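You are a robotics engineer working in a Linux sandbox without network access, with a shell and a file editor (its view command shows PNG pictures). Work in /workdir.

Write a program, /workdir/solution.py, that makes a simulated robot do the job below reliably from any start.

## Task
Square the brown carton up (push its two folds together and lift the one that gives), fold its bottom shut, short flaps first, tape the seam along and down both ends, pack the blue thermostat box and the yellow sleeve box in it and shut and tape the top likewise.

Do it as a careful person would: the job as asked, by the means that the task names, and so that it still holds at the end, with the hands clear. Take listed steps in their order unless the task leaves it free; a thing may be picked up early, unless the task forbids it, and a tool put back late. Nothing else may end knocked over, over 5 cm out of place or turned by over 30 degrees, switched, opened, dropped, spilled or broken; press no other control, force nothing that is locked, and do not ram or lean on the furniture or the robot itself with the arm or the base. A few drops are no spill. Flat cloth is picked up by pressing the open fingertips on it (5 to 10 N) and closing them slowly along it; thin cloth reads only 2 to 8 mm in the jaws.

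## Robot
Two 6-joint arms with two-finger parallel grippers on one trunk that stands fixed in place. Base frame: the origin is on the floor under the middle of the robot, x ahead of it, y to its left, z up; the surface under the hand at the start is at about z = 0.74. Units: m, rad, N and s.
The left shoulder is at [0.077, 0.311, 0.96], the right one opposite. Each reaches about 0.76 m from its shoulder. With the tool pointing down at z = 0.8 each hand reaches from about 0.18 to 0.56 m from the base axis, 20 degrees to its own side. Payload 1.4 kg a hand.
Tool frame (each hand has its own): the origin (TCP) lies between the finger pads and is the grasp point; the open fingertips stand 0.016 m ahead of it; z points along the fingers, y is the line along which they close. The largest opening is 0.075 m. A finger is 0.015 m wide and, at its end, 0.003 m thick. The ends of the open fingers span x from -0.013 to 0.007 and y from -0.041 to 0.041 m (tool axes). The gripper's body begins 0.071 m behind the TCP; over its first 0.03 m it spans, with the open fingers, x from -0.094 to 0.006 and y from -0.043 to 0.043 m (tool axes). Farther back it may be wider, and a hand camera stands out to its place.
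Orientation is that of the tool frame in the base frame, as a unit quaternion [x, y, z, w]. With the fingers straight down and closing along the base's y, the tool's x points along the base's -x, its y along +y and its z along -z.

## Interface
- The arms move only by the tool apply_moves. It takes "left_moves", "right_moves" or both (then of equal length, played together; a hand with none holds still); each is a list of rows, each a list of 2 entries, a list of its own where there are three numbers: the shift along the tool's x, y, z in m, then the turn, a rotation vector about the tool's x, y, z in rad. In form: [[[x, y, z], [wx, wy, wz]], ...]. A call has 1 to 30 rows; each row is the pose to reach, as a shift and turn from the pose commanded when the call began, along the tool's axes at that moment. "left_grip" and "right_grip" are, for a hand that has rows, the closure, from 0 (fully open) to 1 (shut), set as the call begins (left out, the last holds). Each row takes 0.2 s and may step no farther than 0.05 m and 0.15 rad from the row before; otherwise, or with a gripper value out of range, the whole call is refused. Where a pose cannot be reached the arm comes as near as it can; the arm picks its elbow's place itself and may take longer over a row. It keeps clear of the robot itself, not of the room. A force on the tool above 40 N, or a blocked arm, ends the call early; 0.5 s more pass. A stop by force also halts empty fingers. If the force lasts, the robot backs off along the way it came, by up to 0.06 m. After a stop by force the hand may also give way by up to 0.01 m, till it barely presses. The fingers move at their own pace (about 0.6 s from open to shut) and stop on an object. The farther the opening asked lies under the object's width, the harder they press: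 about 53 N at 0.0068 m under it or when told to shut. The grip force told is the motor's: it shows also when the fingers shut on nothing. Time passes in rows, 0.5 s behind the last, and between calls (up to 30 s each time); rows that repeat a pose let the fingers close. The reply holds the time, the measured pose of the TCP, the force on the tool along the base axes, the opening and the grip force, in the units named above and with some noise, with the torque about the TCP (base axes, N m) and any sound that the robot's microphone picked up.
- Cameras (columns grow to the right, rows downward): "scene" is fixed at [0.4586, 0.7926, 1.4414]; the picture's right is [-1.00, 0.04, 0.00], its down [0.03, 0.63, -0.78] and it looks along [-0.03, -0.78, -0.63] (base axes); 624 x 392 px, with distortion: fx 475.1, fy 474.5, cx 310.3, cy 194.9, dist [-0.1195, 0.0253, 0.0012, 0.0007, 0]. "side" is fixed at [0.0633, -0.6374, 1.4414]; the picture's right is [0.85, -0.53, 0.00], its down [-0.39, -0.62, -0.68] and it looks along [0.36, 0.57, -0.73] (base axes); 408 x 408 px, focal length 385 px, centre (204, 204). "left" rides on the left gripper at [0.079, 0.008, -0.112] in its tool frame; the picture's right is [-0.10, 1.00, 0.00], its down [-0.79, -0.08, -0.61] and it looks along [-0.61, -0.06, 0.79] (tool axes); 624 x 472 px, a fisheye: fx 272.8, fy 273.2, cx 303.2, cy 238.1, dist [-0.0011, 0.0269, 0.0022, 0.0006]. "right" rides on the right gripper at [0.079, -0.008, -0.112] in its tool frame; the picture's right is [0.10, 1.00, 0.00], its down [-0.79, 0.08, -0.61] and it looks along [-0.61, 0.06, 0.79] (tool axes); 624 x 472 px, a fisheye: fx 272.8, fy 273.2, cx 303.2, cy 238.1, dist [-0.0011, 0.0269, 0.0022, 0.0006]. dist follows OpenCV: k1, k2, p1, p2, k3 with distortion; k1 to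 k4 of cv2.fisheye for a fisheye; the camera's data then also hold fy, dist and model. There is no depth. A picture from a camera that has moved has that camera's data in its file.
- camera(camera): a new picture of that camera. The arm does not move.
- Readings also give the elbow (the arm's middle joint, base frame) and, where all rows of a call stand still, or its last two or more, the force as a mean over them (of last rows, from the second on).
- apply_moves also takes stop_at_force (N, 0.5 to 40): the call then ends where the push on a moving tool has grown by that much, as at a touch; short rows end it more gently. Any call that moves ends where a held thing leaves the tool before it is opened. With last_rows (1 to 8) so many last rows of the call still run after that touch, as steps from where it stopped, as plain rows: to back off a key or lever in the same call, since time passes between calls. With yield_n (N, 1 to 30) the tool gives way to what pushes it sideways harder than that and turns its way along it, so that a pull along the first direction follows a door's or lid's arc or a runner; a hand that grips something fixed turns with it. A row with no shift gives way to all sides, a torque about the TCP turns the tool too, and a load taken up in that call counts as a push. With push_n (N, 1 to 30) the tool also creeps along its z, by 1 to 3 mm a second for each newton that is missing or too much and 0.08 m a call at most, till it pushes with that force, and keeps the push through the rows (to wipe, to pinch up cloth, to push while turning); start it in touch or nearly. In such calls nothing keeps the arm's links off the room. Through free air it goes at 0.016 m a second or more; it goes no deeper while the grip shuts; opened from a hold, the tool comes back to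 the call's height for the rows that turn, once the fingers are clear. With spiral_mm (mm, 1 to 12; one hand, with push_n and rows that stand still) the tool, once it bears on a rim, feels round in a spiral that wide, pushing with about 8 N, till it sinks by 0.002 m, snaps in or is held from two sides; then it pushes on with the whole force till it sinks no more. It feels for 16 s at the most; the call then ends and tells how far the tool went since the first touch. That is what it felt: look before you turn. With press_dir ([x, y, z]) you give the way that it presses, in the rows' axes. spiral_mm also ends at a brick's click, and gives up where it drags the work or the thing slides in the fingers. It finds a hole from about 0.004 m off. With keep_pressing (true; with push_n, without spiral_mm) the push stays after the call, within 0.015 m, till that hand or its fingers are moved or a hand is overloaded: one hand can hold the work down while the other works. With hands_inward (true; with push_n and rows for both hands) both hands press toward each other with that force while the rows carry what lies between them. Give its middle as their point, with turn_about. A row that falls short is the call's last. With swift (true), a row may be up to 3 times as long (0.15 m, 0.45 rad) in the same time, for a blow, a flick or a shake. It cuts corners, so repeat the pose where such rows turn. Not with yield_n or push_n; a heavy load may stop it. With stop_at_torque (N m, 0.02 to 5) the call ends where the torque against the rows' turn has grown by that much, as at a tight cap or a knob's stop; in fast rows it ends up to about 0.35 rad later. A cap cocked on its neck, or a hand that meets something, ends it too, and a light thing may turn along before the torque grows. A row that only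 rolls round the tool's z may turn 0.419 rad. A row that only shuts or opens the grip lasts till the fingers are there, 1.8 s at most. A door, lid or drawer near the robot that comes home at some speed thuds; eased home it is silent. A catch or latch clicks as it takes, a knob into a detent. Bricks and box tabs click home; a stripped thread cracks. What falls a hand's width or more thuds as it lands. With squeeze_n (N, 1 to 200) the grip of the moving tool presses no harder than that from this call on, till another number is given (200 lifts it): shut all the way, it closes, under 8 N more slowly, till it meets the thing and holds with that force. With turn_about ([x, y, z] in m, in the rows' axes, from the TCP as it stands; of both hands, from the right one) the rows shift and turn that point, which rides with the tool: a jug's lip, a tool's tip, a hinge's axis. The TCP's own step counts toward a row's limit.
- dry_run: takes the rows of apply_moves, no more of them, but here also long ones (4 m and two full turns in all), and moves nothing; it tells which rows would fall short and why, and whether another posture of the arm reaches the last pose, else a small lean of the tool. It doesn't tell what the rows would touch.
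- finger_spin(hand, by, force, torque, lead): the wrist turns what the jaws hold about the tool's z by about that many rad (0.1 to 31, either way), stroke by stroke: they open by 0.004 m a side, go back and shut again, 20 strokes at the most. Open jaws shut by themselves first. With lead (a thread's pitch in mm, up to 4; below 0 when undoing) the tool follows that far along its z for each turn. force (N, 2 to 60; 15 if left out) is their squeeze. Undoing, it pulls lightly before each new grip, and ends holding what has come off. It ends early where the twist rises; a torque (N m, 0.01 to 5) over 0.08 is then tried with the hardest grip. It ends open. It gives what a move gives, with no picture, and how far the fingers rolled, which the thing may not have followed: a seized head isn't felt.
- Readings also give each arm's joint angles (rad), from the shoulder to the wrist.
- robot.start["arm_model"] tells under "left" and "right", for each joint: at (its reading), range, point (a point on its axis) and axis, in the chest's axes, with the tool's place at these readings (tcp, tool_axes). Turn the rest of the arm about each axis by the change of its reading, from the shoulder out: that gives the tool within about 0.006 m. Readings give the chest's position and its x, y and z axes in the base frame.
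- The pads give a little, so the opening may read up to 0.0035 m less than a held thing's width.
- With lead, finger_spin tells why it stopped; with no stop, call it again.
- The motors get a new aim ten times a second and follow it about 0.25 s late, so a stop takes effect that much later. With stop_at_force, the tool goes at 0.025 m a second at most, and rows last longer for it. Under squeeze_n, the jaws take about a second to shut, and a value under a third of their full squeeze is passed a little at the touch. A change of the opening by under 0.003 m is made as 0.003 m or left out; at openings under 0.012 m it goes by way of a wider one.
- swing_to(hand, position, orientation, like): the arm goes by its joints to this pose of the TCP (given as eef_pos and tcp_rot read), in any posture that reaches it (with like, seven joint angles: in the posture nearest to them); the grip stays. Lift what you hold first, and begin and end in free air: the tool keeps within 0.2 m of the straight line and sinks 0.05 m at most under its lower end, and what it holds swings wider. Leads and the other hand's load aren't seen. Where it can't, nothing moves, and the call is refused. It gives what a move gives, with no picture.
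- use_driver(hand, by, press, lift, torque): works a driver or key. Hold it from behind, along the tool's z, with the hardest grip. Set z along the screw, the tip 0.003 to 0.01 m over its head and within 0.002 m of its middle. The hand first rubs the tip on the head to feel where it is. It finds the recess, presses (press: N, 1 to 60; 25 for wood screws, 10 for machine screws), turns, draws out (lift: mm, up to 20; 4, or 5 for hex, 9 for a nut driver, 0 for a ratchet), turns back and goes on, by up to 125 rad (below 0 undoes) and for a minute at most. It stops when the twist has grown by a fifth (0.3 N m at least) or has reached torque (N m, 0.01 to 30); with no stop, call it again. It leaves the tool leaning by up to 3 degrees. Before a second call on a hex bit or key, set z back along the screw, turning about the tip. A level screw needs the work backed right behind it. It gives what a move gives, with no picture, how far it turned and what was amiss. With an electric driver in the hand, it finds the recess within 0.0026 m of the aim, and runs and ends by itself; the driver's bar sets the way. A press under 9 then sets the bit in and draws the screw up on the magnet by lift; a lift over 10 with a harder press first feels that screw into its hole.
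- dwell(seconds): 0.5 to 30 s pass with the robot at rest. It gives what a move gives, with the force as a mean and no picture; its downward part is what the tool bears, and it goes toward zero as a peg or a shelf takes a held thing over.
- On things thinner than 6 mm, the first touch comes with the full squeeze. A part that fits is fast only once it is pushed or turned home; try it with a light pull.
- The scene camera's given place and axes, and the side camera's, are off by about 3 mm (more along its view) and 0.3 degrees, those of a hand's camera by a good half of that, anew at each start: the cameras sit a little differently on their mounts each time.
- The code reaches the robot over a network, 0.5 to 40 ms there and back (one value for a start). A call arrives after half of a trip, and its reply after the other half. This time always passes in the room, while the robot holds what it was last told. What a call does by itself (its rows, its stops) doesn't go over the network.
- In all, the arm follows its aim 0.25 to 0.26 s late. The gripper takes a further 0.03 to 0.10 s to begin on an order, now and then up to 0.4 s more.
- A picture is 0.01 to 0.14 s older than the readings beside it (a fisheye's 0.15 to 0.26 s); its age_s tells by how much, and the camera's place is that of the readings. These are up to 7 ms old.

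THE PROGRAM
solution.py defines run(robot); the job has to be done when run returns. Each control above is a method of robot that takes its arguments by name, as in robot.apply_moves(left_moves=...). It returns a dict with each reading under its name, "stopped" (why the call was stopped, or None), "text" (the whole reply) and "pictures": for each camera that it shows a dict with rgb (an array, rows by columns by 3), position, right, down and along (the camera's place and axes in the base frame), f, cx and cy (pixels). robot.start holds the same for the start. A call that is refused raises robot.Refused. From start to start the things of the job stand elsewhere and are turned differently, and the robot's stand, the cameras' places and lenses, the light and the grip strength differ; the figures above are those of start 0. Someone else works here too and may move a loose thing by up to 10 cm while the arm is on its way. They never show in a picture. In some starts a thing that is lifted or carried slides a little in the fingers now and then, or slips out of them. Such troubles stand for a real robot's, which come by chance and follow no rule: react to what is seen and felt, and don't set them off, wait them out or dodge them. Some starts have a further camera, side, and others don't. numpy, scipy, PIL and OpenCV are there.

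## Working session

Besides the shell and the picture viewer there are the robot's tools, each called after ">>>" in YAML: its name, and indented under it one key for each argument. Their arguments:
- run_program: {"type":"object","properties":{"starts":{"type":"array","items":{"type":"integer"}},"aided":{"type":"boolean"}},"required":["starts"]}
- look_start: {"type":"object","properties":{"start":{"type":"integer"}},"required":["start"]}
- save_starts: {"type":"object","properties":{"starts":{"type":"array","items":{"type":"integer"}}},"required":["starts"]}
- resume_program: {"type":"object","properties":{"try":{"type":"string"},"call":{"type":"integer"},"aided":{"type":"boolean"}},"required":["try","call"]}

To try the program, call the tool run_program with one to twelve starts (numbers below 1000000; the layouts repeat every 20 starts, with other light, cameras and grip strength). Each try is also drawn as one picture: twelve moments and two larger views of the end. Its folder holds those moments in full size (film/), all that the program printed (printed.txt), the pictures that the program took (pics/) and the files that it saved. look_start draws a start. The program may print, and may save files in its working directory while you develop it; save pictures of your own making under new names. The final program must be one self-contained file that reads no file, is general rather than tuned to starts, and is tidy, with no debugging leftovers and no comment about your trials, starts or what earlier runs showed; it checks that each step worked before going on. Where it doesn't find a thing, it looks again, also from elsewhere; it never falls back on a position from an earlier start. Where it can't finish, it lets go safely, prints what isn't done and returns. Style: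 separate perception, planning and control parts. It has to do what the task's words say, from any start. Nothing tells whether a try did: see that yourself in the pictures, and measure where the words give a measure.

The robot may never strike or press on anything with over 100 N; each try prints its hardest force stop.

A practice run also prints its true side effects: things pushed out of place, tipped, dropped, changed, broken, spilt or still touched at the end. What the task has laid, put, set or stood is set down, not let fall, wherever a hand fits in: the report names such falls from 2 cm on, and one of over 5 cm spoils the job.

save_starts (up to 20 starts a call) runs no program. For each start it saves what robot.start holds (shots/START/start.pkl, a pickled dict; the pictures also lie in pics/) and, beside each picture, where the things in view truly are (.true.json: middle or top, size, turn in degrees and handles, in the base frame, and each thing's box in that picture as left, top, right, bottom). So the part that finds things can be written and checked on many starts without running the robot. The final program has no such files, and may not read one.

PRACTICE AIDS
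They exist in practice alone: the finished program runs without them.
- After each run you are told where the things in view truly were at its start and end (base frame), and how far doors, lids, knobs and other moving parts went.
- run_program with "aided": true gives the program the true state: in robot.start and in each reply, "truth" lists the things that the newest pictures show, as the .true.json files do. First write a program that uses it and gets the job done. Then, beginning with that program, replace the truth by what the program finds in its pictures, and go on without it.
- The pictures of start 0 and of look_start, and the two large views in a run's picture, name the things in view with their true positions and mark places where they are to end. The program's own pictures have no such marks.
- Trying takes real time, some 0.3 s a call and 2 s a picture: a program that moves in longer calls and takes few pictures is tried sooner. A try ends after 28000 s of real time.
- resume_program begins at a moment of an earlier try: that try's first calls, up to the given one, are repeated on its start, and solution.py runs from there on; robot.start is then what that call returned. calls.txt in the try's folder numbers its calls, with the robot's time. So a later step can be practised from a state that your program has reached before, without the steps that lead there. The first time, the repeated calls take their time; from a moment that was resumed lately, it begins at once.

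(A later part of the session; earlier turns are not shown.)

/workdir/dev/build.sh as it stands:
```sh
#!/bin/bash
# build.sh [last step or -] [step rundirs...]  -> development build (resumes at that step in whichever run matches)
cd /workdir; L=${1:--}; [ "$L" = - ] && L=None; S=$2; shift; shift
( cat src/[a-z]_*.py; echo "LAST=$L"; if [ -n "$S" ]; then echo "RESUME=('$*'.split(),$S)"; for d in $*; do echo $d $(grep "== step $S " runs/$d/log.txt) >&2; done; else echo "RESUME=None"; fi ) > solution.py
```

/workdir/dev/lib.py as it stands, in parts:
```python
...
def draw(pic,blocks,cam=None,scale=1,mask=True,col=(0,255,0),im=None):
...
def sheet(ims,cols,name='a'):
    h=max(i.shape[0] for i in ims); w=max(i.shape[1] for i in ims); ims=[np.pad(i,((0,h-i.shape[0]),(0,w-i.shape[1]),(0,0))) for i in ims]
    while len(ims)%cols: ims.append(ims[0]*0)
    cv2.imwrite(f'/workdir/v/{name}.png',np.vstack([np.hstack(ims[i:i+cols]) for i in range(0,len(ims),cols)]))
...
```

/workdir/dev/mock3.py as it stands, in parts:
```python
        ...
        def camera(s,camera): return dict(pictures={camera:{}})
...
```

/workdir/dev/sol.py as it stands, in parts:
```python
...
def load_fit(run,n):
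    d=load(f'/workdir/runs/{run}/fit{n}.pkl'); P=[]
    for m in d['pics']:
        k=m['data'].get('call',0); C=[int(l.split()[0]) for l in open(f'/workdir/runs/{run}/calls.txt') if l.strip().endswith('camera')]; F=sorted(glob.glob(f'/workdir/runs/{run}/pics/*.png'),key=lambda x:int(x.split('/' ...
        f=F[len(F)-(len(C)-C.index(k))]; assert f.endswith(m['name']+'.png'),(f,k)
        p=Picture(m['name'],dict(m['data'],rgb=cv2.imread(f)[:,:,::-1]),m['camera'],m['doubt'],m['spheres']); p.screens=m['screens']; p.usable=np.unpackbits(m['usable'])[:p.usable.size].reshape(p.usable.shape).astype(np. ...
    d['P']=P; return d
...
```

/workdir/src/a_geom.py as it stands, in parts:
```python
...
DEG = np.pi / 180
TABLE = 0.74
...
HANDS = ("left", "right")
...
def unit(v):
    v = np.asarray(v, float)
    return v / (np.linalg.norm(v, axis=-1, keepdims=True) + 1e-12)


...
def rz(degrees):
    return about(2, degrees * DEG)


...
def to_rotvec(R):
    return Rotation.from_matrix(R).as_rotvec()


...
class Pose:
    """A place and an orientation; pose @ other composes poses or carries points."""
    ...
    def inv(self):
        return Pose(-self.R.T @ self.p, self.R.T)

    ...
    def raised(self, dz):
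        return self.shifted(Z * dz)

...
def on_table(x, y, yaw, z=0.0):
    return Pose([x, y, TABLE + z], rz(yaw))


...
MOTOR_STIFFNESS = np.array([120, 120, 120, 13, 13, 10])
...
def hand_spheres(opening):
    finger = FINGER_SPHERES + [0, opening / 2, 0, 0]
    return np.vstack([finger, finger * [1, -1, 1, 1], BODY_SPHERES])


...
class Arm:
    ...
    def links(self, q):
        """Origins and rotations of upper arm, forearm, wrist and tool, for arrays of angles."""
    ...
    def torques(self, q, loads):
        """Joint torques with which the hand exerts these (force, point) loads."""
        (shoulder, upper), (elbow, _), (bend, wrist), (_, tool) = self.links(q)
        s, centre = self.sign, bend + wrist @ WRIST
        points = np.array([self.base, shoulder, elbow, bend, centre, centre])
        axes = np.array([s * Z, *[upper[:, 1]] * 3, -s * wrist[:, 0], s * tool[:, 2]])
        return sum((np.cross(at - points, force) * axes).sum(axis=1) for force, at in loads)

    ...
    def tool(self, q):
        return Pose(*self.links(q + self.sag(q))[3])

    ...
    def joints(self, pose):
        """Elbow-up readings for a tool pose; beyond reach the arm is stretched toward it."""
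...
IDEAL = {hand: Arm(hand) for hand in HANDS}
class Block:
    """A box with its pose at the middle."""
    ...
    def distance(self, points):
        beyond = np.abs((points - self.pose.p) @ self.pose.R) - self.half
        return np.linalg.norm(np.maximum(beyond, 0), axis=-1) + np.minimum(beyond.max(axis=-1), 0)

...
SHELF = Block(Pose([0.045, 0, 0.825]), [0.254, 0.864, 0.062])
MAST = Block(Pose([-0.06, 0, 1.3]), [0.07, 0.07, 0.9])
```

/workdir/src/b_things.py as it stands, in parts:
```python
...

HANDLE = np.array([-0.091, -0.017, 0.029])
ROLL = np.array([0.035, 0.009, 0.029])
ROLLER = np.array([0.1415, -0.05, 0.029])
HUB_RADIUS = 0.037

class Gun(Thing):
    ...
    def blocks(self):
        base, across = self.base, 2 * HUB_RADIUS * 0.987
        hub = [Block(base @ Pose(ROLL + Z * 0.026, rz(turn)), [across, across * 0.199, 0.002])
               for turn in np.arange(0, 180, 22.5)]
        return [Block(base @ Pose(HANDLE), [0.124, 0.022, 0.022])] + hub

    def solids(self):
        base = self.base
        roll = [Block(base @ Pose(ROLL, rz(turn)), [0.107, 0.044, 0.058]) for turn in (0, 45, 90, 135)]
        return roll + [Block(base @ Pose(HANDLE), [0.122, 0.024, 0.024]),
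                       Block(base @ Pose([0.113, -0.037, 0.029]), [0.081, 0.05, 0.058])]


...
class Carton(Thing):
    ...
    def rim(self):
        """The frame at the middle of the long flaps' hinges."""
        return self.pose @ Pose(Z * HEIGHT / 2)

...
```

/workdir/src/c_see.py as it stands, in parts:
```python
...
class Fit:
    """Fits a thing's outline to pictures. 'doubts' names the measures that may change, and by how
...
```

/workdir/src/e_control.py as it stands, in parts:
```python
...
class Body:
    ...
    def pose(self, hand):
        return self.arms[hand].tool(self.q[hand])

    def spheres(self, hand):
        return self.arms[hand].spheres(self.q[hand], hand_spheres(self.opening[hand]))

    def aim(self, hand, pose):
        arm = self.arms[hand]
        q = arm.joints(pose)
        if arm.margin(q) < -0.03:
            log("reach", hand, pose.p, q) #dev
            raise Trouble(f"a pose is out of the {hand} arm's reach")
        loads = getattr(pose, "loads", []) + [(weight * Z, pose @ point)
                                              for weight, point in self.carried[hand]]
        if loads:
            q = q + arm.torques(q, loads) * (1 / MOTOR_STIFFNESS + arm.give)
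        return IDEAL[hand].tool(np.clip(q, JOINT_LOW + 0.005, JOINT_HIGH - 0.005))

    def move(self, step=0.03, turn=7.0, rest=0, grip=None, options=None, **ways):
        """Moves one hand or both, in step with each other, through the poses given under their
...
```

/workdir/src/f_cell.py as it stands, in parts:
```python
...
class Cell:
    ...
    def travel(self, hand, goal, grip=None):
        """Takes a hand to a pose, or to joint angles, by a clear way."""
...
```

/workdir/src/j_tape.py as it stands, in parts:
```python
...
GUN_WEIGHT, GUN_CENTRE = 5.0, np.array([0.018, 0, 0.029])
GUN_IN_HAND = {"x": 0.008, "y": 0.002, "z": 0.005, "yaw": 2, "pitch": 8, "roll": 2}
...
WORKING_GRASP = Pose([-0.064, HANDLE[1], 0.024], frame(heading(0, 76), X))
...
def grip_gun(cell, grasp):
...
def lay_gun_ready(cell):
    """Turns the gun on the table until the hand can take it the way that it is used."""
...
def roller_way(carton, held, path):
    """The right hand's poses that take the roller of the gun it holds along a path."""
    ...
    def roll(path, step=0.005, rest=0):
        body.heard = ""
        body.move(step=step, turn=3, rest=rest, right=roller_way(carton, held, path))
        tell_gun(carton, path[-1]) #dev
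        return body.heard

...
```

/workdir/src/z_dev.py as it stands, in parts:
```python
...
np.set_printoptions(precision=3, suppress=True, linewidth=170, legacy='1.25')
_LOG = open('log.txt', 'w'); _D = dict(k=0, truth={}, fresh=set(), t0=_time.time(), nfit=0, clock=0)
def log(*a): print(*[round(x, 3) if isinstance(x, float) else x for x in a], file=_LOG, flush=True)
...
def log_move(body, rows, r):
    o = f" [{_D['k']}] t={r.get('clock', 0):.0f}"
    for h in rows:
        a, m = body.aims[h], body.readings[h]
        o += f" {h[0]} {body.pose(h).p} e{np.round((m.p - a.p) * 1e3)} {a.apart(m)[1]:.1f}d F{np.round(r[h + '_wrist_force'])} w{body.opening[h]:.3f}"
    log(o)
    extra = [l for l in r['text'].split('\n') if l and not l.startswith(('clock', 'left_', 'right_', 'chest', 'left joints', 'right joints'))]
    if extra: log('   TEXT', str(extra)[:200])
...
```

View /workdir/v/a.png

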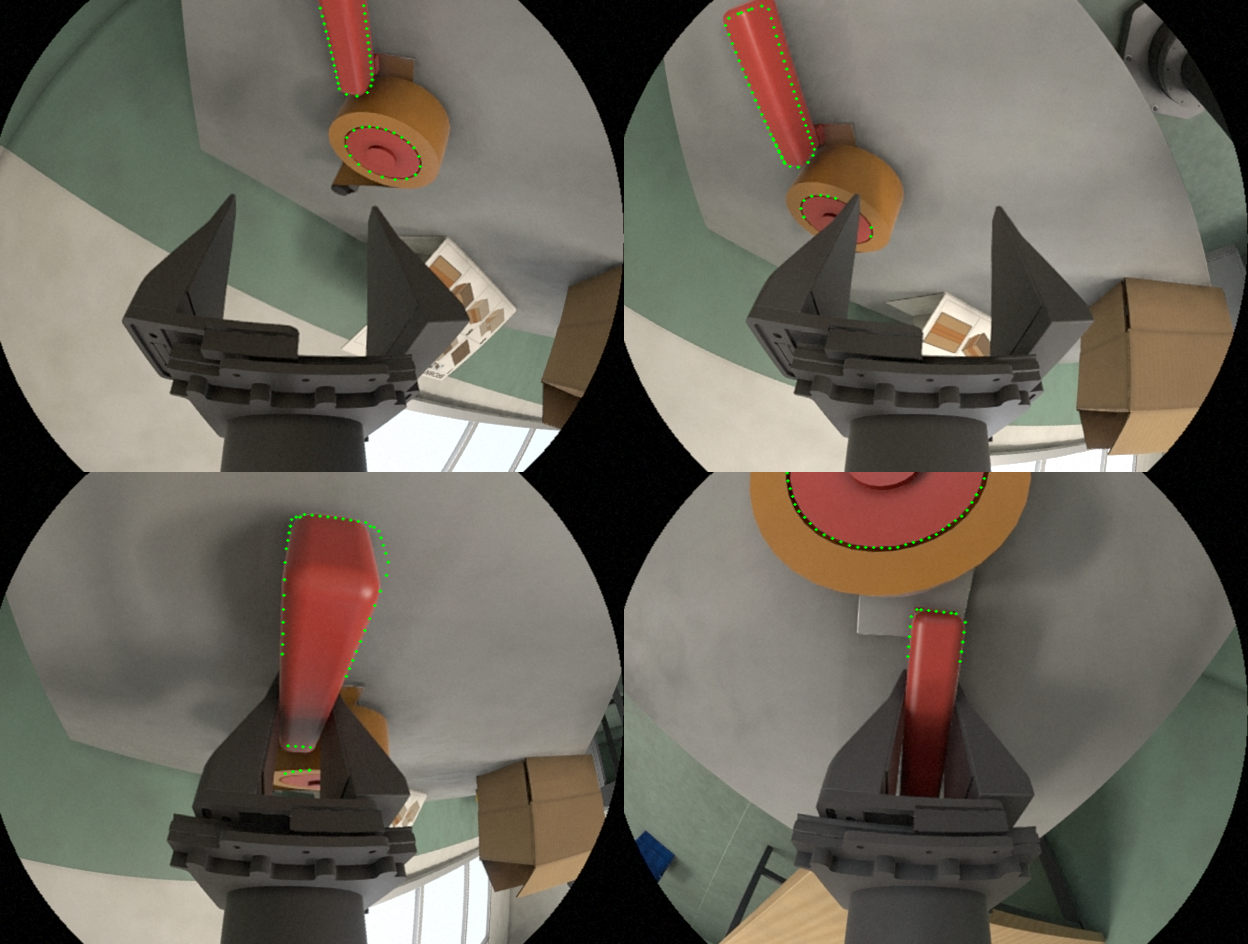

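```bash
cd /workdir && cat > /tmp/gunfit.py <<'E'
_o,_p=outline,place_spots
def outline(pic,cam,blocks):
    global place_spots
    place_spots=_p; n,s,o=_o(pic,cam,blocks); place_spots=_p2
    return n,s/np.array([b.half for b in blocks])[n],o
def _p2(blocks,n,s): return _p(blocks,n,s*np.array([b.half for b in blocks])[n])
place_spots=_p2
class G2(Gun):
    x0,x1,hy,w,hz,h,c,uz,ur,ux,uy=-.153,-.029,-.017,.022,.029,.03,.002,.053,.037,.035,.009
    def blocks(s):
        base,a=s.base,2*s.ur*.987
        hub=[Block(base@Pose([s.ux,s.uy,s.uz],rz(t)),[a,a*.199,.001]) for t in np.arange(0,180,22.5)]
        m=base@Pose([(s.x0+s.x1)/2,s.hy,s.hz]); L=s.x1-s.x0; c=2*s.c
        return [Block(m,[L-c,s.w,s.h-c]),Block(m,[L-c,s.w-c,s.h]),Block(m,[L,s.w-c,s.h-c])]+hub
P=[]
for n in (2,3,5,7,8,9,10,11,12,13,14,17,18,19,26):
    d=load_fit('056_start19',n); p=[p for p in d['P'] if p.name=='right'][0]; t=d['truth']['red tape gun']
    c=np.array(t['centre']); hd=c-t['handles'][0]; yaw=np.arctan2(hd[1],hd[0])/DEG-np.arctan2(.017,.0933)/DEG
    G=on_table(c[0],c[1],(t['yaw']+yaw)/2); M=on_table(.5,-.9,0)@G.inv()
    p.camera=M@p.camera; p.spheres=(np.zeros((1,3)),np.zeros(1)); p.screens=[]; p.doubt=(.002,.4); P.append(p)
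g=G2(x=.5,y=-.9)
f=Fit(g,dict(x0=.004,x1=.005,hy=.002,w=.003,hz=.003,h=.006,c=.002,uz=.004,ur=.002,ux=.002,uy=.002),P,(16,10,6,4,4))
print({k:(round(getattr(f.thing,k)*1e3,1),round(f.errors[k]*1e3,1)) for k in f.names},f.quality,f.match,f.seen)
for p,c in zip(P,f.cameras): print(np.round((c.p-p.camera.p)*1e3,1),end=' | ')
sheet([draw(P[i],f.thing.blocks(),f.cameras[i],.8,mask=False) for i in (7,10,13)],3)
E
dev/sp < /tmp/gunfit.py
```

```text
{'x0': (-154.9, 0.8), 'x1': (-24.8, 0.8), 'hy': (-16.7, 0.6), 'w': (21.4, 0.2), 'hz': (28.6, 1.0), 'h': (31.8, 0.8), 'c': (2.1, 0.4), 'uz': (51.9, 1.0), 'ur': (36.5, 0.3), 'ux': (34.3, 0.9), 'uy': (9.6, 0.6)} 0.9770833333333333 [50 69 69 59 91 46 67 56 57 67 41 68 75 48 75] [50 69 69 62 93 50 68 61 57 67 47 68 75 49 75]
[-0.  -0.   0.3] | [-0.1  0.3  0.7] | [ 0.1  0.2 -0.1] | [-4.1  0.9 -0.2] | [1.  0.9 0.6] | [0.1 0.1 0.8] | [ 0.  -0.1 -0.3] | [ 0.4 -0.1  0. ] | [ 0.9 -0.1 -0. ] | [-0.2 -0.   0.3] | [-1.7 -0.7  0.5] | [ 0.2 -0.3 -0.2] | [ 2.  -0.6 -0.3] | [ 0.5 -0.7 -0.6] | [ 1.5 -0.6 -0.9] | 
```

View /workdir/v/a.png

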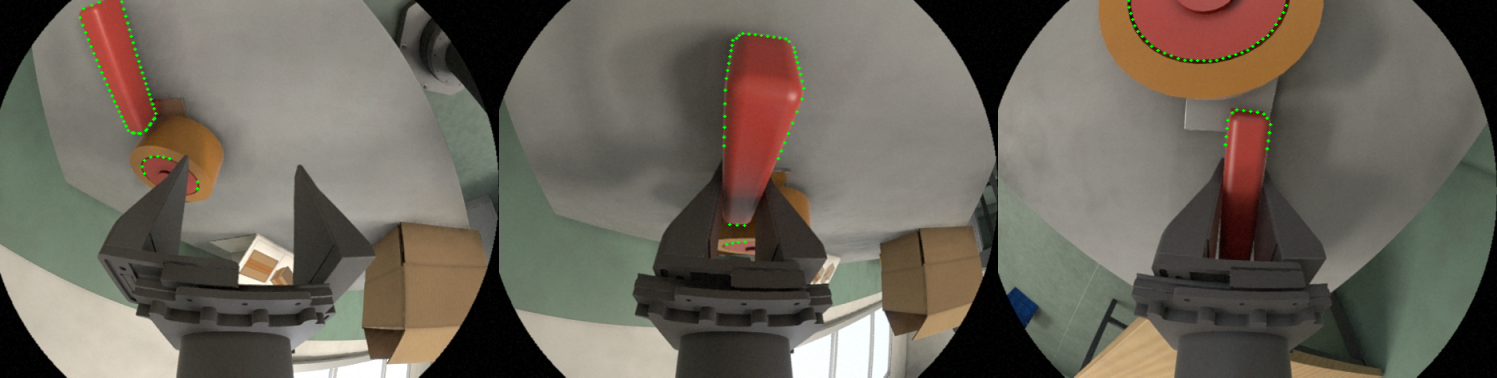

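```bash
cd /workdir && rm src/x_exp.py && python3 - <<'E'
s=open('src/b_things.py').read()
s=s.replace('HANDLE = np.array([-0.091, -0.017, 0.029])','HANDLE, HANDLE_SIZE = np.array([-0.0888, -0.017, 0.029]), np.array([0.13, 0.0215, 0.032])')
s=s.replace('ROLL = np.array([0.035, 0.009, 0.029])','ROLL = np.array([0.0353, 0.0093, 0.029])').replace('HUB_RADIUS = 0.037','HUB_RADIUS = 0.0365')
s=s.replace('''Pose(ROLL + Z * 0.026, rz(turn)), [across, across * 0.199, 0.002])''','''Pose(ROLL + Z * 0.023, rz(turn)), [across, across * 0.199, 0.001])''')
s=s.replace('''        return [Block(base @ Pose(HANDLE), [0.124, 0.022, 0.022])] + hub''','''        return hub + [Block(base @ Pose(HANDLE), HANDLE_SIZE - 0.004 * (1 - axis)) for axis in (X, Y, Z)]''')
s=s.replace('Block(base @ Pose(HANDLE), [0.122, 0.024, 0.024])','Block(base @ Pose(HANDLE), HANDLE_SIZE)')
open('src/b_things.py','w').write(s)
E
dev/build.sh -; dev/sp <<'E'
for n in (4,14,15,19,20,21,22,23,24,25):
    d=load_fit('056_start19',n); f=Fit(d['guess'],GUN_IN_HAND,d['P'],(40,24,12,6,4)); t=f.thing; T=d['truth']['red tape gun']
    c=t.base@[0,0,.029]; h=t.base@[-.0933,-.017,.029]; dt=np.array(T['centre'])-T['handles'][0]
    print(n,round(f.quality,2),{k:round(getattr(t,k)-getattr(d['guess'],k),4 if k in 'xyz' else 1) for k in f.names},np.round((c-T['centre'])*1e3),np.round((h-T['handles'][0])*1e3),np.round(np.cross(unit(dt),unit(c-h))/DEG,1))
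E
```

```text
4 0.91 {'x': -0.004, 'y': 0.0001, 'z': 0.0037, 'yaw': 0.1, 'pitch': 0.5, 'roll': 0.1} [-0. -0.  2.] [-1.  0. -1.] [ 1.1 -1.1 -0.1]
14 0.87 {'x': -0.0042, 'y': 0.0, 'z': 0.0021, 'yaw': 0.0, 'pitch': 1.0, 'roll': 0.3} [1. 1. 0.] [-0.  1. -1.] [ 0.6 -0.5 -0.3]
15 0.87 {'x': -0.0044, 'y': 0.0002, 'z': 0.0022, 'yaw': 0.0, 'pitch': 1.1, 'roll': 0.2} [2. 1. 2.] [2. 1. 0.] [ 0.8 -0.8 -0.2]
19 0.96 {'x': 0.0014, 'y': -0.0002, 'z': 0.0006, 'yaw': 0.4, 'pitch': 0.1, 'roll': 0.6} [-2.  0.  1.] [-2.  0.  0.] [ 0.1 -0.1 -0.1]
20 0.98 {'x': 0.0011, 'y': -0.0004, 'z': 0.0018, 'yaw': 0.2, 'pitch': -0.3, 'roll': 0.3} [-1. -0.  3.] [-1. -0.  1.] [ 0.7 -0.7  0.1]
21 0.98 {'x': -0.0006, 'y': -0.0002, 'z': 0.002, 'yaw': -0.0, 'pitch': -1.7, 'roll': 0.2} [ 5. -2. -2.] [ 5. -2. -2.] [-0.2  0.3 -0.1]
22 0.96 {'x': -0.0004, 'y': -0.0001, 'z': 0.0024, 'yaw': 0.1, 'pitch': -1.4, 'roll': 0.1} [ 8. -3. -0.] [10. -4. -0.] [ 0.4  0.8 -0. ]
23 0.91 {'x': 0.0006, 'y': -0.0003, 'z': 0.0015, 'yaw': 0.4, 'pitch': -0.1, 'roll': -0.3} [ 8. -5.  5.] [12. -4.  7.] [ 0.3  1.8 -2.1]
24 0.98 {'x': -0.0002, 'y': -0.0002, 'z': 0.0019, 'yaw': -0.0, 'pitch': -1.3, 'roll': 0.1} [ 7. -4. -3.] [ 9. -3. -2.] [-0.3  1.3 -0.5]
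25 0.98 {'x': 0.0009, 'y': -0.0004, 'z': 0.002, 'yaw': 0.1, 'pitch': -0.5, 'roll': 0.3} [-1.  0.  1.] [-1.  1. -0.] [ 0.6 -0.6 -0.5]
```

```bash
cd /workdir && cat > src/x_exp.py <<'E'

def tape_seam(cell):
    body=cell.body; k=cell.things['carton']; D=[]
    lay_gun_ready(cell)
    place=grip_gun(cell,WORKING_GRASP); nom=cell.held['right']; arm=body.arms['right']
    body.move(step=0.015, rest=3, right=[place.raised(0.06) @ WORKING_GRASP])
    cell.travel("right", roller_way(k, nom, [(0,.14,10,0,0)])[0])
    def note(tag,q0,w):
        qa=IDEAL['right'].joints(body.aims['right']); qw=arm.joints(w); tau=arm.torques(qw,[(5*Z,w@(nom.base@GUN_CENTRE))])
        log('J',tag,'moved',np.round((body.q['right']-q0)/DEG).astype(int),'defl',np.round((qa-body.q['right'])/DEG,2),'tau',np.round(tau,2),'err',np.round(k.rim.R.T@(body.pose('right')@nom.base@ROLLER-w@nom.base@ROLLER)*1e3))
    for st,rest in (((0,.1,10),3),((0,.1,10),10),((0,.14,10),3),((0,.14,10),10),((-.16,.14,10),3),((-.16,.1,10),3),((-.16,-.06,10),3),((-.16,-.06,10),10),((-.16,.1,10),3),((0,.1,-5),3),((.1,.1,52),3),((.1,.14,52),3),((.1,.1,52),3),((.1,.1,33),3),((0,.1,10),3)):
        q0=body.q['right']; w=roller_way(k,nom,[(*st,0,0)])[0]; body.move(step=0.006,turn=3,rest=rest,right=[w]); note(st,q0,w)
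E
dev/build.sh 10 9 055_start19
```

```text
055_start19 == step 9 tape_seam at call 193 t=290 real=133
```

>>> resume_program:
  try: "055_start19"
  call: 193
  aided: true

```text
start 19: the program ran to its end; ended at 406 s after 51 calls; force stops 0; side effects: tape gun is still touched; picture: runs/057_start19/film.png
truly, at the start (base frame, m): brown carton middle [0.4, -0.152, 0.742], turned -87.0 degrees; blue thermostat box middle [0.406, 0.105, 0.76], turned -89.0 degrees; brown carton inside top [0.356, -0.154, 0.818], turned -87.0 degrees; yellow sleeve box middle [0.52, 0.207, 0.76], turned -124.0 degrees; brown carton left bottom flap middle [0.314, -0.127, 0.748], turned to 0.0 degrees (shut 90.0, open 0.0); brown carton front bottom flap middle [0.312, -0.157, 0.742], turned to 0.0 degrees (shut 90.0, open 0.0); brown carton left wall middle [0.399, -0.122, 0.748], turned to 2.0 degrees (shut 90.0, open 0.0); brown carton back bottom flap middle [0.32, -0.306, 0.751], turned to 0.0 degrees (shut 90.0, open 0.0); brown carton left top flap middle [0.484, -0.118, 0.748], turned to 0.0 degrees (shut 90.0, open 0.0); brown carton back wall middle [0.408, -0.302, 0.751], turned to 178.0 degrees (shut 90.0, open 0.0); brown carton front top flap middle [0.489, -0.147, 0.742], turned to 0.0 degrees (shut 90.0, open 0.0); brown carton right bottom flap middle [0.325, -0.336, 0.744], turned to -0.0 degrees (shut 90.0, open 0.0); brown carton right wall middle [0.41, -0.332, 0.744], turned to 2.0 degrees (shut 90.0, open 0.0); brown carton back top flap middle [0.497, -0.297, 0.751], turned to 0.0 degrees (shut 90.0, open 0.0)
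truly, at the end (base frame, m): brown carton middle [0.309, -0.128, 0.866], turned -49.0 degrees; blue thermostat box middle [0.338, 0.203, 0.76], turned 0.0 degrees; yellow sleeve box middle [0.504, 0.204, 0.76], turned -180.0 degrees; red tape gun middle [0.389, -0.086, 1.175], turned -32.0 degrees; brown carton left bottom flap middle [0.322, -0.027, 0.915], turned to 86.9 degrees (shut 90.0, open 0.0); brown carton left wall middle [0.298, 0.002, 0.866], turned to 89.0 degrees (shut 90.0, open 0.0); brown carton front bottom flap middle [0.327, -0.112, 0.947], turned to 39.6 degrees (shut 90.0, open 0.0); brown carton back bottom flap middle [0.408, -0.045, 0.947], turned to 39.7 degrees (shut 90.0, open 0.0); brown carton left top flap middle [0.297, 0.003, 0.782], turned to -1.4 degrees (shut 90.0, open 0.0); brown carton back wall middle [0.427, -0.03, 0.866], turned to 91.0 degrees (shut 90.0, open 0.0); brown carton right bottom flap middle [0.413, -0.131, 0.915], turned to 87.0 degrees (shut 90.0, open 0.0); brown carton front top flap middle [0.309, -0.127, 0.778], turned to 1.4 degrees (shut 90.0, open 0.0); brown carton back top flap middle [0.426, -0.03, 0.778], turned to 0.9 degrees (shut 90.0, open 0.0); brown carton right wall middle [0.437, -0.16, 0.866], turned to 89.0 degrees (shut 90.0, open 0.0); brown carton right top flap middle [0.437, -0.159, 0.782], turned to 1.0 degrees (shut 90.0, open 0.0)
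truly, parts that move: brown carton left bottom flap turns from 90 (shut) to 0 (open) degrees: 0 at the start, 0 to 86.9 on the way, 86.9 at the end; brown carton front bottom flap turns from 90 (shut) to 0 (open) degrees: 0 at the start, 0 to 39.6 on the way, 39.6 at the end; brown carton left wall turns from 90 (shut) to 0 (open) degrees: 2 at the start, 2 to 89 on the way, 89 at the end; brown carton back bottom flap turns from 90 (shut) to 0 (open) degrees: 0 at the start, 0 to 39.7 on the way, 39.7 at the end; brown carton left top flap turns from 90 (shut) to 0 (open) degrees: 0 at the start, -1.4 to 0 on the way, -1.4 at the end; brown carton back wall turns from 90 (shut) to 0 (open) degrees: 178 at the start, 91 to 178 on the way, 91 at the end; brown carton front top flap turns from 90 (shut) to 0 (open) degrees: 0 at the start, 0 to 1.4 on the way, 1.4 at the end; brown carton right bottom flap turns from 90 (shut) to 0 (open) degrees: -0 at the start, -0 to 87 on the way, 87 at the end
```

```bash
cd /workdir && grep '^J' runs/057_start19/log.txt
```

```text
J (0, 0.1, 10) moved [-1 -4 12 -8  0  0] defl [ 0.37 -0.38 -0.28 -4.46  0.46 -1.51] tau [ 0.   -1.75 -2.2  -1.09  0.04 -0.19] err [ 6. -0. 13.]
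J (0, 0.1, 10) moved [0 0 0 0 0 0] defl [ 0.37 -0.38 -0.28 -4.46  0.46 -1.51] tau [ 0.   -1.75 -2.2  -1.09  0.04 -0.19] err [ 6. -0. 13.]
J (0, 0.14, 10) moved [  0   5 -14   8   0   0] defl [ 0.33 -0.11 -0.68 -3.29  0.6  -1.51] tau [ 0.   -1.76 -2.09 -1.09  0.04 -0.19] err [ 9.  0. 16.]
J (0, 0.14, 10) moved [0 0 0 0 0 0] defl [ 0.33 -0.11 -0.68 -3.29  0.6  -1.51] tau [ 0.   -1.76 -2.09 -1.09  0.04 -0.19] err [ 9.  0. 16.]
J (-0.16, 0.14, 10) moved [-34  13 -12   3 -32 -10] defl [ 0.09 -0.52  0.11 -4.01 -0.26 -1.41] tau [ 0.   -2.03 -2.08 -1.07 -0.08 -0.2 ] err [ 6. -4. 16.]
J (-0.16, 0.1, 10) moved [ 0 -5 15 -9  0  0] defl [ 0.24 -0.82  0.33 -5.04 -0.22 -1.46] tau [ 0.   -2.03 -2.19 -1.06 -0.08 -0.2 ] err [ 3. -3. 13.]
J (-0.16, -0.06, 10) moved [ -1  -6  42 -36  -1   0] defl [ 0.32 -0.08 -0.21 -4.83 -0.13 -1.64] tau [ 0.   -2.01 -2.29 -1.05 -0.08 -0.19] err [ 6. -4. 15.]
J (-0.16, -0.06, 10) moved [0 0 0 0 0 0] defl [ 0.32 -0.08 -0.21 -4.83 -0.13 -1.64] tau [ 0.   -2.01 -2.29 -1.05 -0.08 -0.19] err [ 6. -4. 15.]
J (-0.16, 0.1, 10) moved [  1   6 -42  35   0   0] defl [ 0.07 -0.47 -0.08 -3.84  0.01 -1.46] tau [ 0.   -2.03 -2.19 -1.06 -0.08 -0.2 ] err [ 8. -4. 17.]
J (0, 0.1, -5) moved [16 -9  9 -1 12 19] defl [ 0.12 -0.63  0.09 -4.16 -0.12  0.06] tau [ 0.   -1.77 -2.15 -1.03 -0.07 -0.03] err [ 7. -4. 13.]
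J (0.1, 0.1, 52) moved [ 73  18   2 -16  83 -33] defl [ 0.29  0.05 -0.15 -1.36  1.43 -3.19] tau [ 0.   -1.57 -1.52 -0.27  0.34 -0.53] err [ 0. -1.  7.]
J (0.1, 0.14, 52) moved [  0   2 -11   8   0   0] defl [ 0.15  0.02 -0.56 -0.44  1.12 -3.22] tau [ 0.   -1.58 -1.49 -0.27  0.34 -0.53] err [ 0. -0.  5.]
J (0.1, 0.1, 52) moved [ 0 -1 10 -8  0  0] defl [ 0.29 -0.35  0.02 -1.36  1.14 -3.13] tau [ 0.   -1.57 -1.52 -0.27  0.34 -0.53] err [ 0. -2.  6.]
J (0.1, 0.1, 33) moved [ -9  -9  -4  11 -12  15] defl [-0.13 -0.78  0.01 -1.48  0.14 -1.55] tau [ 0.   -1.58 -1.75 -0.56  0.27 -0.4 ] err [ 5. -0. 10.]
J (0, 0.1, 10) moved [-45 -14   4   5 -50   9] defl [ 0.09  0.02 -0.79 -3.77 -0.05 -0.94] tau [ 0.   -1.75 -2.2  -1.09  0.04 -0.19] err [ 7. -3. 14.]
```

```bash
cd /workdir && rm src/x_exp.py && python3 - <<'E'
s=open('src/z_dev.py').read()
s=s.replace('''        a, m = body.aims[h], body.readings[h]
''','''        a, m = body.aims[h], body.readings[h]
        if h + '_moment' in r and 'mock' not in _os.getcwd(): print(_D['k'], int(h == 'right'), int(bool(body.carried[h])), *IDEAL[h].joints(a), *body.q[h], *r[h + '_wrist_force'], *r[h + '_moment'], file=_JL, flush=True)
''').replace("_LOG = open('log.txt', 'w');","_LOG = open('log.txt', 'w'); _JL = open('joints.txt', 'w');")
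open('src/z_dev.py','w').write(s)
s=open('src/e_control.py').read()
s=s.replace('''        loads = getattr(pose, "loads", []) + [(weight * Z, pose @ point)
                                              for weight, point in self.carried[hand]]
        if loads:
            q = q + arm.torques(q, loads) * (1 / MOTOR_STIFFNESS + arm.give)
''','''        weights = [(weight * Z, pose @ point) for weight, point in self.carried[hand]]
        q = (q + arm.torques(q, getattr(pose, "loads", [])) * (1 / MOTOR_STIFFNESS + arm.give)
             + arm.torques(q, weights) * (1 / np.array([300, 300, 400, 14.5, 14.5, 9]) + arm.give))
''')
open('src/e_control.py','w').write(s)
E
dev/build.sh 12 9 055_start19
```

```text
055_start19 == step 9 tape_seam at call 193 t=290 real=133
```

>>> resume_program:
  try: "055_start19"
  call: 193
  aided: true

```text
start 19: the program ran to its end; ended at 394 s after 60 calls; force stops 0; side effects: carton back bottom is still touched; tape gun is still touched; picture: runs/058_start19/film.png
truly, at the start (base frame, m): brown carton middle [0.4, -0.152, 0.742], turned -87.0 degrees; blue thermostat box middle [0.406, 0.105, 0.76], turned -89.0 degrees; brown carton inside top [0.356, -0.154, 0.818], turned -87.0 degrees; yellow sleeve box middle [0.52, 0.207, 0.76], turned -124.0 degrees; brown carton left bottom flap middle [0.314, -0.127, 0.748], turned to 0.0 degrees (shut 90.0, open 0.0); brown carton front bottom flap middle [0.312, -0.157, 0.742], turned to 0.0 degrees (shut 90.0, open 0.0); brown carton left wall middle [0.399, -0.122, 0.748], turned to 2.0 degrees (shut 90.0, open 0.0); brown carton back bottom flap middle [0.32, -0.306, 0.751], turned to 0.0 degrees (shut 90.0, open 0.0); brown carton left top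 flap middle [0.484, -0.118, 0.748], turned to 0.0 degrees (shut 90.0, open 0.0); brown carton back wall middle [0.408, -0.302, 0.751], turned to 178.0 degrees (shut 90.0, open 0.0); brown carton front top flap middle [0.489, -0.147, 0.742], turned to 0.0 degrees (shut 90.0, open 0.0); brown carton right bottom flap middle [0.325, -0.336, 0.744], turned to -0.0 degrees (shut 90.0, open 0.0); brown carton right wall middle [0.41, -0.332, 0.744], turned to 2.0 degrees (shut 90.0, open 0.0); brown carton back top flap middle [0.497, -0.297, 0.751], turned to 0.0 degrees (shut 90.0, open 0.0)
truly, at the end (base frame, m): brown carton middle [0.302, -0.133, 0.866], turned -49.0 degrees; blue thermostat box middle [0.338, 0.203, 0.76], turned 0.0 degrees; brown carton inside top [0.36, -0.083, 0.911], turned -49.0 degrees; yellow sleeve box middle [0.504, 0.204, 0.76], turned -180.0 degrees; brown carton left bottom flap middle [0.315, -0.032, 0.913], turned to 90.0 degrees (shut 90.0, open 0.0); brown carton back bottom flap middle [0.39, -0.059, 0.917], turned to 90.3 degrees (shut 90.0, open 0.0); red tape gun middle [0.235, 0.072, 1.047], turned -49.0 degrees; brown carton left wall middle [0.291, -0.003, 0.866], turned to 89.6 degrees (shut 90.0, open 0.0); brown carton back wall middle [0.419, -0.034, 0.866], turned to 90.4 degrees (shut 90.0, open 0.0); brown carton front bottom flap middle [0.33, -0.109, 0.917], turned to 90.3 degrees (shut 90.0, open 0.0); brown carton right bottom flap middle [0.405, -0.136, 0.913], turned to 90.0 degrees (shut 90.0, open 0.0); brown carton left top flap middle [0.29, -0.002, 0.781], turned to -1.4 degrees (shut 90.0, open 0.0); brown carton back top flap middle [0.419, -0.034, 0.778], turned to -0.5 degrees (shut 90.0, open 0.0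); brown carton right wall middle [0.43, -0.165, 0.866], turned to 89.6 degrees (shut 90.0, open 0.0); brown carton front top flap middle [0.305, -0.13, 0.778], turned to 6.7 degrees (shut 90.0, open 0.0); brown carton right top flap middle [0.429, -0.164, 0.781], turned to 1.0 degrees (shut 90.0, open 0.0)
truly, parts that move: brown carton left bottom flap turns from 90 (shut) to 0 (open) degrees: 0 at the start, 0 to 90 on the way, 90 at the end; brown carton front bottom flap turns from 90 (shut) to 0 (open) degrees: 0 at the start, 0 to 90.3 on the way, 90.3 at the end; brown carton left wall turns from 90 (shut) to 0 (open) degrees: 2 at the start, 2 to 89.7 on the way, 89.6 at the end; brown carton back bottom flap turns from 90 (shut) to 0 (open) degrees: 0 at the start, 0 to 90.3 on the way, 90.3 at the end; brown carton left top flap turns from 90 (shut) to 0 (open) degrees: 0 at the start, -1.4 to 0 on the way, -1.4 at the end; brown carton back wall turns from 90 (shut) to 0 (open) degrees: 178 at the start, 90.3 to 178 on the way, 90.4 at the end; brown carton front top flap turns from 90 (shut) to 0 (open) degrees: 0 at the start, 0 to 7.1 on the way, 6.7 at the end; brown carton right bottom flap turns from 90 (shut) to 0 (open) degrees: -0 at the start, -0 to 90 on the way, 90 at the end
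failed in tape_seam Stopped('a move stopped: out of reach')
```

```bash
cd /workdir && W=200 dev/lg 058_start19 9 | tail -38; dev/sp <<'E'
D=np.loadtxt('/workdir/runs/058_start19/joints.txt')
T=[];E=[]
for r in D:
    h=HANDS[int(r[1])]; qa,q,F,M=r[3:9],r[9:15],r[15:18],r[18:21]; arm=IDEAL[h]; p=arm.tool(q).p
    tau=arm.torques(q,[(F,p)])+sum(arm.torques(q,[(np.roll(np.eye(3)[i],2)*M[i],p+np.roll(np.eye(3)[i],1)),(-np.roll(np.eye(3)[i],2)*M[i],p)]) for i in range(3))
    T.append(tau);E.append(q-qa)
T=np.array(T);E=np.array(E)
for j in range(6): print(j,np.polyfit(E[:,j],T[:,j],1),np.corrcoef(E[:,j],T[:,j])[0,1], np.abs(T[:,j]).max())
E
```

```text
 [220] t=333 l [ 0.311 -0.076  1.014] e[ 0. -2.  1.] 0.3d F[-6.  3. -1.] w0.000
# [223] fit7 carton q=0.89 sc22/23 le83/98 ri26/26 x=0.367 y=-0.079 yaw=41 wall=89 sway=1 near=39 left=90 far=39 right=90 sd2.4  n[-1  1  1] f[-1  1 -2] l[ 0  1 -1] r[ 0  1 -1] | bbf=40 fbf=40 lbf=87 
 [224] t=338 l [ 0.296 -0.077  0.926] e[ -3. -23.  38.] 10.1d F[-1.  2. 31.] w0.000
# [227] fit8 carton q=0.85 sc24/25 le90/114 ri26/26 x=0.364 y=-0.076 yaw=41 wall=90 sway=1 near=90 left=90 far=90 right=90 sd2.3  n[0 3 1] f[-1  4 -2] l[-1  3 -1] r[-1  3 -1] | bbf=90 btf=6 fbf=86 lbf
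 [228] t=342 r [ 0.423 -0.643  0.832] e[-1. -1.  0.] 0.4d F[-0.  0.  2.] w0.075
# [230] fit9 tape g q=1.00 sc0/0 ri78/78 x=0.477 y=-0.582 yaw=35 sd2.4 err [-4. -1.  0.] yaw -0.2 tilt 0 handle [-4. -1.  0.]
 [231] t=345 r [ 0.433 -0.633  0.763] e[-1. -1. -0.] 0.3d F[-4.  5.  1.] w0.075
 [232] t=347 r [ 0.435 -0.633  0.764] e[-0. -1. -0.] 0.1d F[-1.  2.  1.] w0.022
 [233] t=348 r [ 0.435 -0.632  0.824] e[ -8.  -4. -11.] 3.9d F[ 0. -0. -7.] w0.022
 [234] t=356 r [ 0.535 -0.318  1.053] e[ -4.  -3. -11.] 3.0d F[ 2. -0. -3.] w0.022
 [235] t=359 r [ 0.476 -0.19   1.147] e[ -3.  -1. -20.] 5.9d F[ 4.  0. -1.] w0.022
# [236] fit10 tape g q=0.90 ri43/48 x=0.059 y=-0.017 z=0.041 yaw=-0 pitch=-14 roll=180 sd1.5 err [ 5. -1. -3.] yaw -6.6 tilt 92 handle [ 7. -1. -2.]
 [237] t=361 r [ 0.464 -0.179  1.072] e[ -5.  -1. -20.] 5.6d F[-0. -0. -0.] w0.022
T [238] (-0.1456, -0.06, 10, 0, 0) [0.307, -0.129, 0.866] -49.0 90 bbf=90 btf=6 fbf=86 lbf=90 lw=90 rbf=90 rw=90
   roller [   4. -149.  -54.] tilt [-1.9 -1.8  0.7] carton [-2. -3.  0.]
 [239] t=365 r [ 0.446 -0.157  1.07 ] e[ 13. -18.  -4.] 8.5d F[ 4. -3. -2.] w0.022
T [240] (-0.1206, -0.06, 10, 5, 0) [0.307, -0.129, 0.866] -49.0 90 bbf=90 btf=6 fbf=86 lbf=90 lw=90 rbf=90 rw=90
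   roller [   2. -125.  -56.] tilt [-2.4 -1.4  0.5] carton [-2. -3.  0.]
 [241] t=368 r [ 0.447 -0.156  1.123] e[ 15. -18.  -7.] 8.5d F[ 2. -4. -9.] w0.022
   TEXT ['heard: rip, rip']
T [242] (-0.1206, -0.005, 10, 5, 0) [0.307, -0.129, 0.866] -49.0 90 bbf=90 btf=6 fbf=86 lbf=90 lw=90 rbf=90 rw=90
   roller [   1. -123.   -3.] tilt [-2.  -1.   0.4] carton [-2. -3.  0.]
 [243] t=374 r [ 0.405 -0.107  1.134] e[ 2. -0.  4.] 0.6d F[ 5. -1.  5.] w0.022
   TEXT ['heard: rip, rip']
T [244] (0, 0.0138, -5, 1, 4) [0.308, -0.128, 0.866] -49.0 90 bbf=90 btf=7 fbf=90 lbf=90 lw=90 rbf=90 rw=90
   roller [ 5.  5. 14.] tilt [-0.5 -2.   0.2] carton [-0. -3.  1.]
 [245] t=379 l [0.361 0.019 0.93 ] e[ -5. -20.  30.] 9.7d F[ 2.  2. 20.] w0.000
 [246] t=386 r [ 0.314 -0.     1.134] e[ 3. -2.  8.] 2.0d F[ 0. -2.  4.] w0.022
   TEXT ['heard: rip, rip']
 [247] t=392 r [0.222 0.099 1.085] e[ 2. -7. -2.] 3.6d F[-1. -3.  2.] w0.022
   TEXT ['heard: rip, rip']
 [248] t=393 r [0.216 0.107 1.082] e[ 3. -6. -2.] 3.4d F[ 1. -4. -1.] w0.022
   TEXT ['heard: rip']
T [249] (0.095, 0.0138, 52, 0, 4) [0.302, -0.133, 0.866] -49.0 90 bbf=90 fbf=90 ftf=7 lbf=90 lw=90 rbf=90 rw=90
   roller [-6. 89. 14.] tilt [-3.4  0.  -0.1] carton [-9. -3.  0.]
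 [250] t=394 r [0.205 0.121 1.081] e[-5. 13. 68.] 13.0d F[ 1. -5. -5.] w0.022
   TEXT ["right hand out of reach, approached as far as the arm can: row 4 (row 4: the arm would meet the robot's body; short by 0.008 m and 0.035 rad)"]
!! Stopped('a move stopped: out of reach') 
0 [77.355 -0.143] 0.3704404214378465 1.886366195764961
1 [22.204 -0.232] 0.17976053944621923 12.892059535253653
2 [3.344 0.081] 0.03997204163361439 7.7295601077827225
3 [2.736 0.255] 0.12763403714370827 2.0578516144570114
4 [10.405  0.055] 0.8348697400772597 2.2739492780438244
5 [ 6.899 -0.093] 0.8019394784806547 1.0932858190769843
```

```bash
cd /workdir && dev/sp <<'E'
D=np.loadtxt('/workdir/runs/058_start19/joints.txt'); r=D[-1]; q=r[9:15]; print(q, r[3:9])
for (p,R) in IDEAL['right'].links(q): print(p)
C,Rr=IDEAL['right'].spheres(q,hand_spheres(.022)); print(np.c_[C,Rr][[4,8,9,11,13,14,16,17,32,33,38,40,44]])
E
grep -n "robot's body\|would meet" -r runs/*/log.txt runs/*/printed.txt 2>/dev/null | cut -c1-220 | head; ls runs/058_start19/film | head -20
```

```text
[ 1.663  0.129  1.894 -0.154  2.669 -0.504] [ 1.672  0.258  2.036 -0.35   2.779 -0.636]
[ 0.058 -0.28   0.96 ]
[ 0.055 -0.246  1.222]
[ 0.032 -0.001  1.169]
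[0.179 0.127 1.093]
[[ 0.055 -0.246  1.222  0.042]
 [ 0.066 -0.165  1.25   0.04 ]
 [ 0.044 -0.131  1.232  0.034]
 [ 0.038 -0.066  1.2    0.034]
 [ 0.032 -0.001  1.169  0.034]
 [ 0.032 -0.001  1.169  0.037]
 [ 0.026  0.07   1.147  0.037]
 [ 0.024  0.084  1.195  0.03 ]
 [ 0.095  0.116  1.174  0.021]
 [ 0.073  0.143  1.141  0.021]
 [ 0.065  0.094  1.141  0.033]
 [ 0.018  0.065  1.148  0.033]
 [ 0.095  0.006  1.049  0.021]]
runs/047_start19/log.txt:65:   TEXT ['left hand out of reach, approached as far as the arm can: row 19 (row 19: the arm would meet the other arm; short by 0.012 m and 0.07 rad)', 'the left forearm leant on something, up 
runs/053_start19/log.txt:4:   TEXT ['left hand out of reach, approached as far as the arm can: row 12 (row 12: the arm would meet the other arm; short by 0.008 m and 0.052 rad)']
runs/058_start19/log.txt:57:   TEXT ["right hand out of reach, approached as far as the arm can: row 4 (row 4: the arm would meet the robot's body; short by 0.008 m and 0.035 rad)"]
00_290s.png
01_291s.png
02_296s.png
03_312s.png
04_333s.png
05_333s.png
06_342s.png
07_361s.png
08_365s.png
09_374s.png
10_393s.png
11_394s.png
```

```bash
cd /workdir && cat > src/x_exp.py <<'E'

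def survey(cell):
    body=cell.body; arm=IDEAL['right']; rng=np.random.default_rng(1); HS=hand_spheres(.075)
    q=rng.uniform([-.5,-.9,.9,-1.2,.3,-1.7],[2.0,1.1,2.8,1.3,2.85,1.7],(200000,6))
    C,R=arm.spheres(q,HS); gm=(MAST.distance(C)-R).min(1); gs=(SHELF.distance(C)-R).min(1); gt=(C[...,2]-R).min(1)-TABLE; my=C[...,1].max(1)
    ok=(gt>.03)&(my<.2); out=[]
    for tag,sel,n in (('mast',ok&(gm>.0)&(gm<.09)&(gs>.07),170),('shelf',ok&(gs>-.01)&(gs<.045)&(gm>.12),90)):
        for v in q[sel][:n]:
            P=arm.tool(v); via=[arm.tool(x) for x in np.linspace(body.q['right'],v,2)[1:]]
            rows=[body.aims['right'].inv()@p for p in via]
            try: r=body.robot.dry_run(right_moves=[[s.p.tolist(),to_rotvec(s.R).tolist()] for s in rows]); t=r['text']
            except Exception as e: t='ERR '+str(e)
            out.append((tag,v,t))
    _pk.dump(out,open('dry.pkl','wb'))
E
dev/build.sh 1
```

```text
(no output)
```

>>> run_program:
  starts: [19]
  aided: true

```text
start 19: the program ran to its end; ended at 6 s after 263 calls; force stops 0; side effects: none; picture: runs/059_start19/film.png
truly, at the start (base frame, m): brown carton middle [0.4, -0.152, 0.742], turned -87.0 degrees; blue thermostat box middle [0.406, 0.105, 0.76], turned -89.0 degrees; brown carton inside top [0.356, -0.154, 0.818], turned -87.0 degrees; yellow sleeve box middle [0.52, 0.207, 0.76], turned -124.0 degrees; brown carton left bottom flap middle [0.314, -0.127, 0.748], turned to 0.0 degrees (shut 90.0, open 0.0); brown carton front bottom flap middle [0.312, -0.157, 0.742], turned to 0.0 degrees (shut 90.0, open 0.0); brown carton left wall middle [0.399, -0.122, 0.748], turned to 2.0 degrees (shut 90.0, open 0.0); brown carton back bottom flap middle [0.32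, -0.306, 0.751], turned to 0.0 degrees (shut 90.0, open 0.0); brown carton left top flap middle [0.484, -0.118, 0.748], turned to 0.0 degrees (shut 90.0, open 0.0); brown carton back wall middle [0.408, -0.302, 0.751], turned to 178.0 degrees (shut 90.0, open 0.0); brown carton front top flap middle [0.489, -0.147, 0.742], turned to 0.0 degrees (shut 90.0, open 0.0); brown carton right bottom flap middle [0.325, -0.336, 0.744], turned to -0.0 degrees (shut 90.0, open 0.0); brown carton right wall middle [0.41, -0.332, 0.744], turned to 2.0 degrees (shut 90.0, open 0.0); brown carton back top flap middle [0.497, -0.297, 0.751], turned to 0.0 degrees (shut 90.0, open 0.0)
truly, at the end (base frame, m): brown carton middle [0.4, -0.152, 0.742], turned -87.0 degrees; blue thermostat box middle [0.406, 0.105, 0.76], turned -89.0 degrees; brown carton inside top [0.356, -0.154, 0.818], turned -87.0 degrees; yellow sleeve box middle [0.52, 0.207, 0.76], turned -124.0 degrees; brown carton left bottom flap middle [0.314, -0.127, 0.748], turned to 0.0 degrees (shut 90.0, open 0.0); brown carton front bottom flap middle [0.312, -0.157, 0.742], turned to 0.0 degrees (shut 90.0, open 0.0); brown carton left wall middle [0.399, -0.122, 0.748], turned to 2.0 degrees (shut 90.0, open 0.0); brown carton back bottom flap middle [0.32, -0.306, 0.751], turned to 0.0 degrees (shut 90.0, open 0.0); brown carton left top flap middle [0.484, -0.118, 0.748], turned to 0.0 degrees (shut 90.0, open 0.0); brown carton back wall middle [0.408, -0.302, 0.751], turned to 178.0 degrees (shut 90.0, open 0.0); brown carton front top flap middle [0.489, -0.147, 0.742], turned to 0.0 degrees (shut 90.0, open 0.0); brown carton right bottom flap middle [0.325, -0.336, 0.744], turned to -0.0 degrees (shut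 90.0, open 0.0); brown carton right wall middle [0.41, -0.332, 0.744], turned to 2.0 degrees (shut 90.0, open 0.0); brown carton back top flap middle [0.497, -0.297, 0.751], turned to 0.0 degrees (shut 90.0, open 0.0)
truly, parts that move: brown carton left bottom flap turns from 90 (shut) to 0 (open) degrees: 0 at the start, 0 to 0 on the way, 0 at the end; brown carton front bottom flap turns from 90 (shut) to 0 (open) degrees: 0 at the start, 0 to 0 on the way, 0 at the end; brown carton left wall turns from 90 (shut) to 0 (open) degrees: 2 at the start, 2 to 2 on the way, 2 at the end; brown carton back bottom flap turns from 90 (shut) to 0 (open) degrees: 0 at the start, 0 to 0 on the way, 0 at the end; brown carton left top flap turns from 90 (shut) to 0 (open) degrees: 0 at the start, 0 to 0 on the way, 0 at the end; brown carton back wall turns from 90 (shut) to 0 (open) degrees: 178 at the start, 178 to 178 on the way, 178 at the end; brown carton front top flap turns from 90 (shut) to 0 (open) degrees: 0 at the start, 0 to 0 on the way, 0 at the end; brown carton right bottom flap turns from 90 (shut) to 0 (open) degrees: -0 at the start, -0 to -0 on the way, -0 at the end
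```

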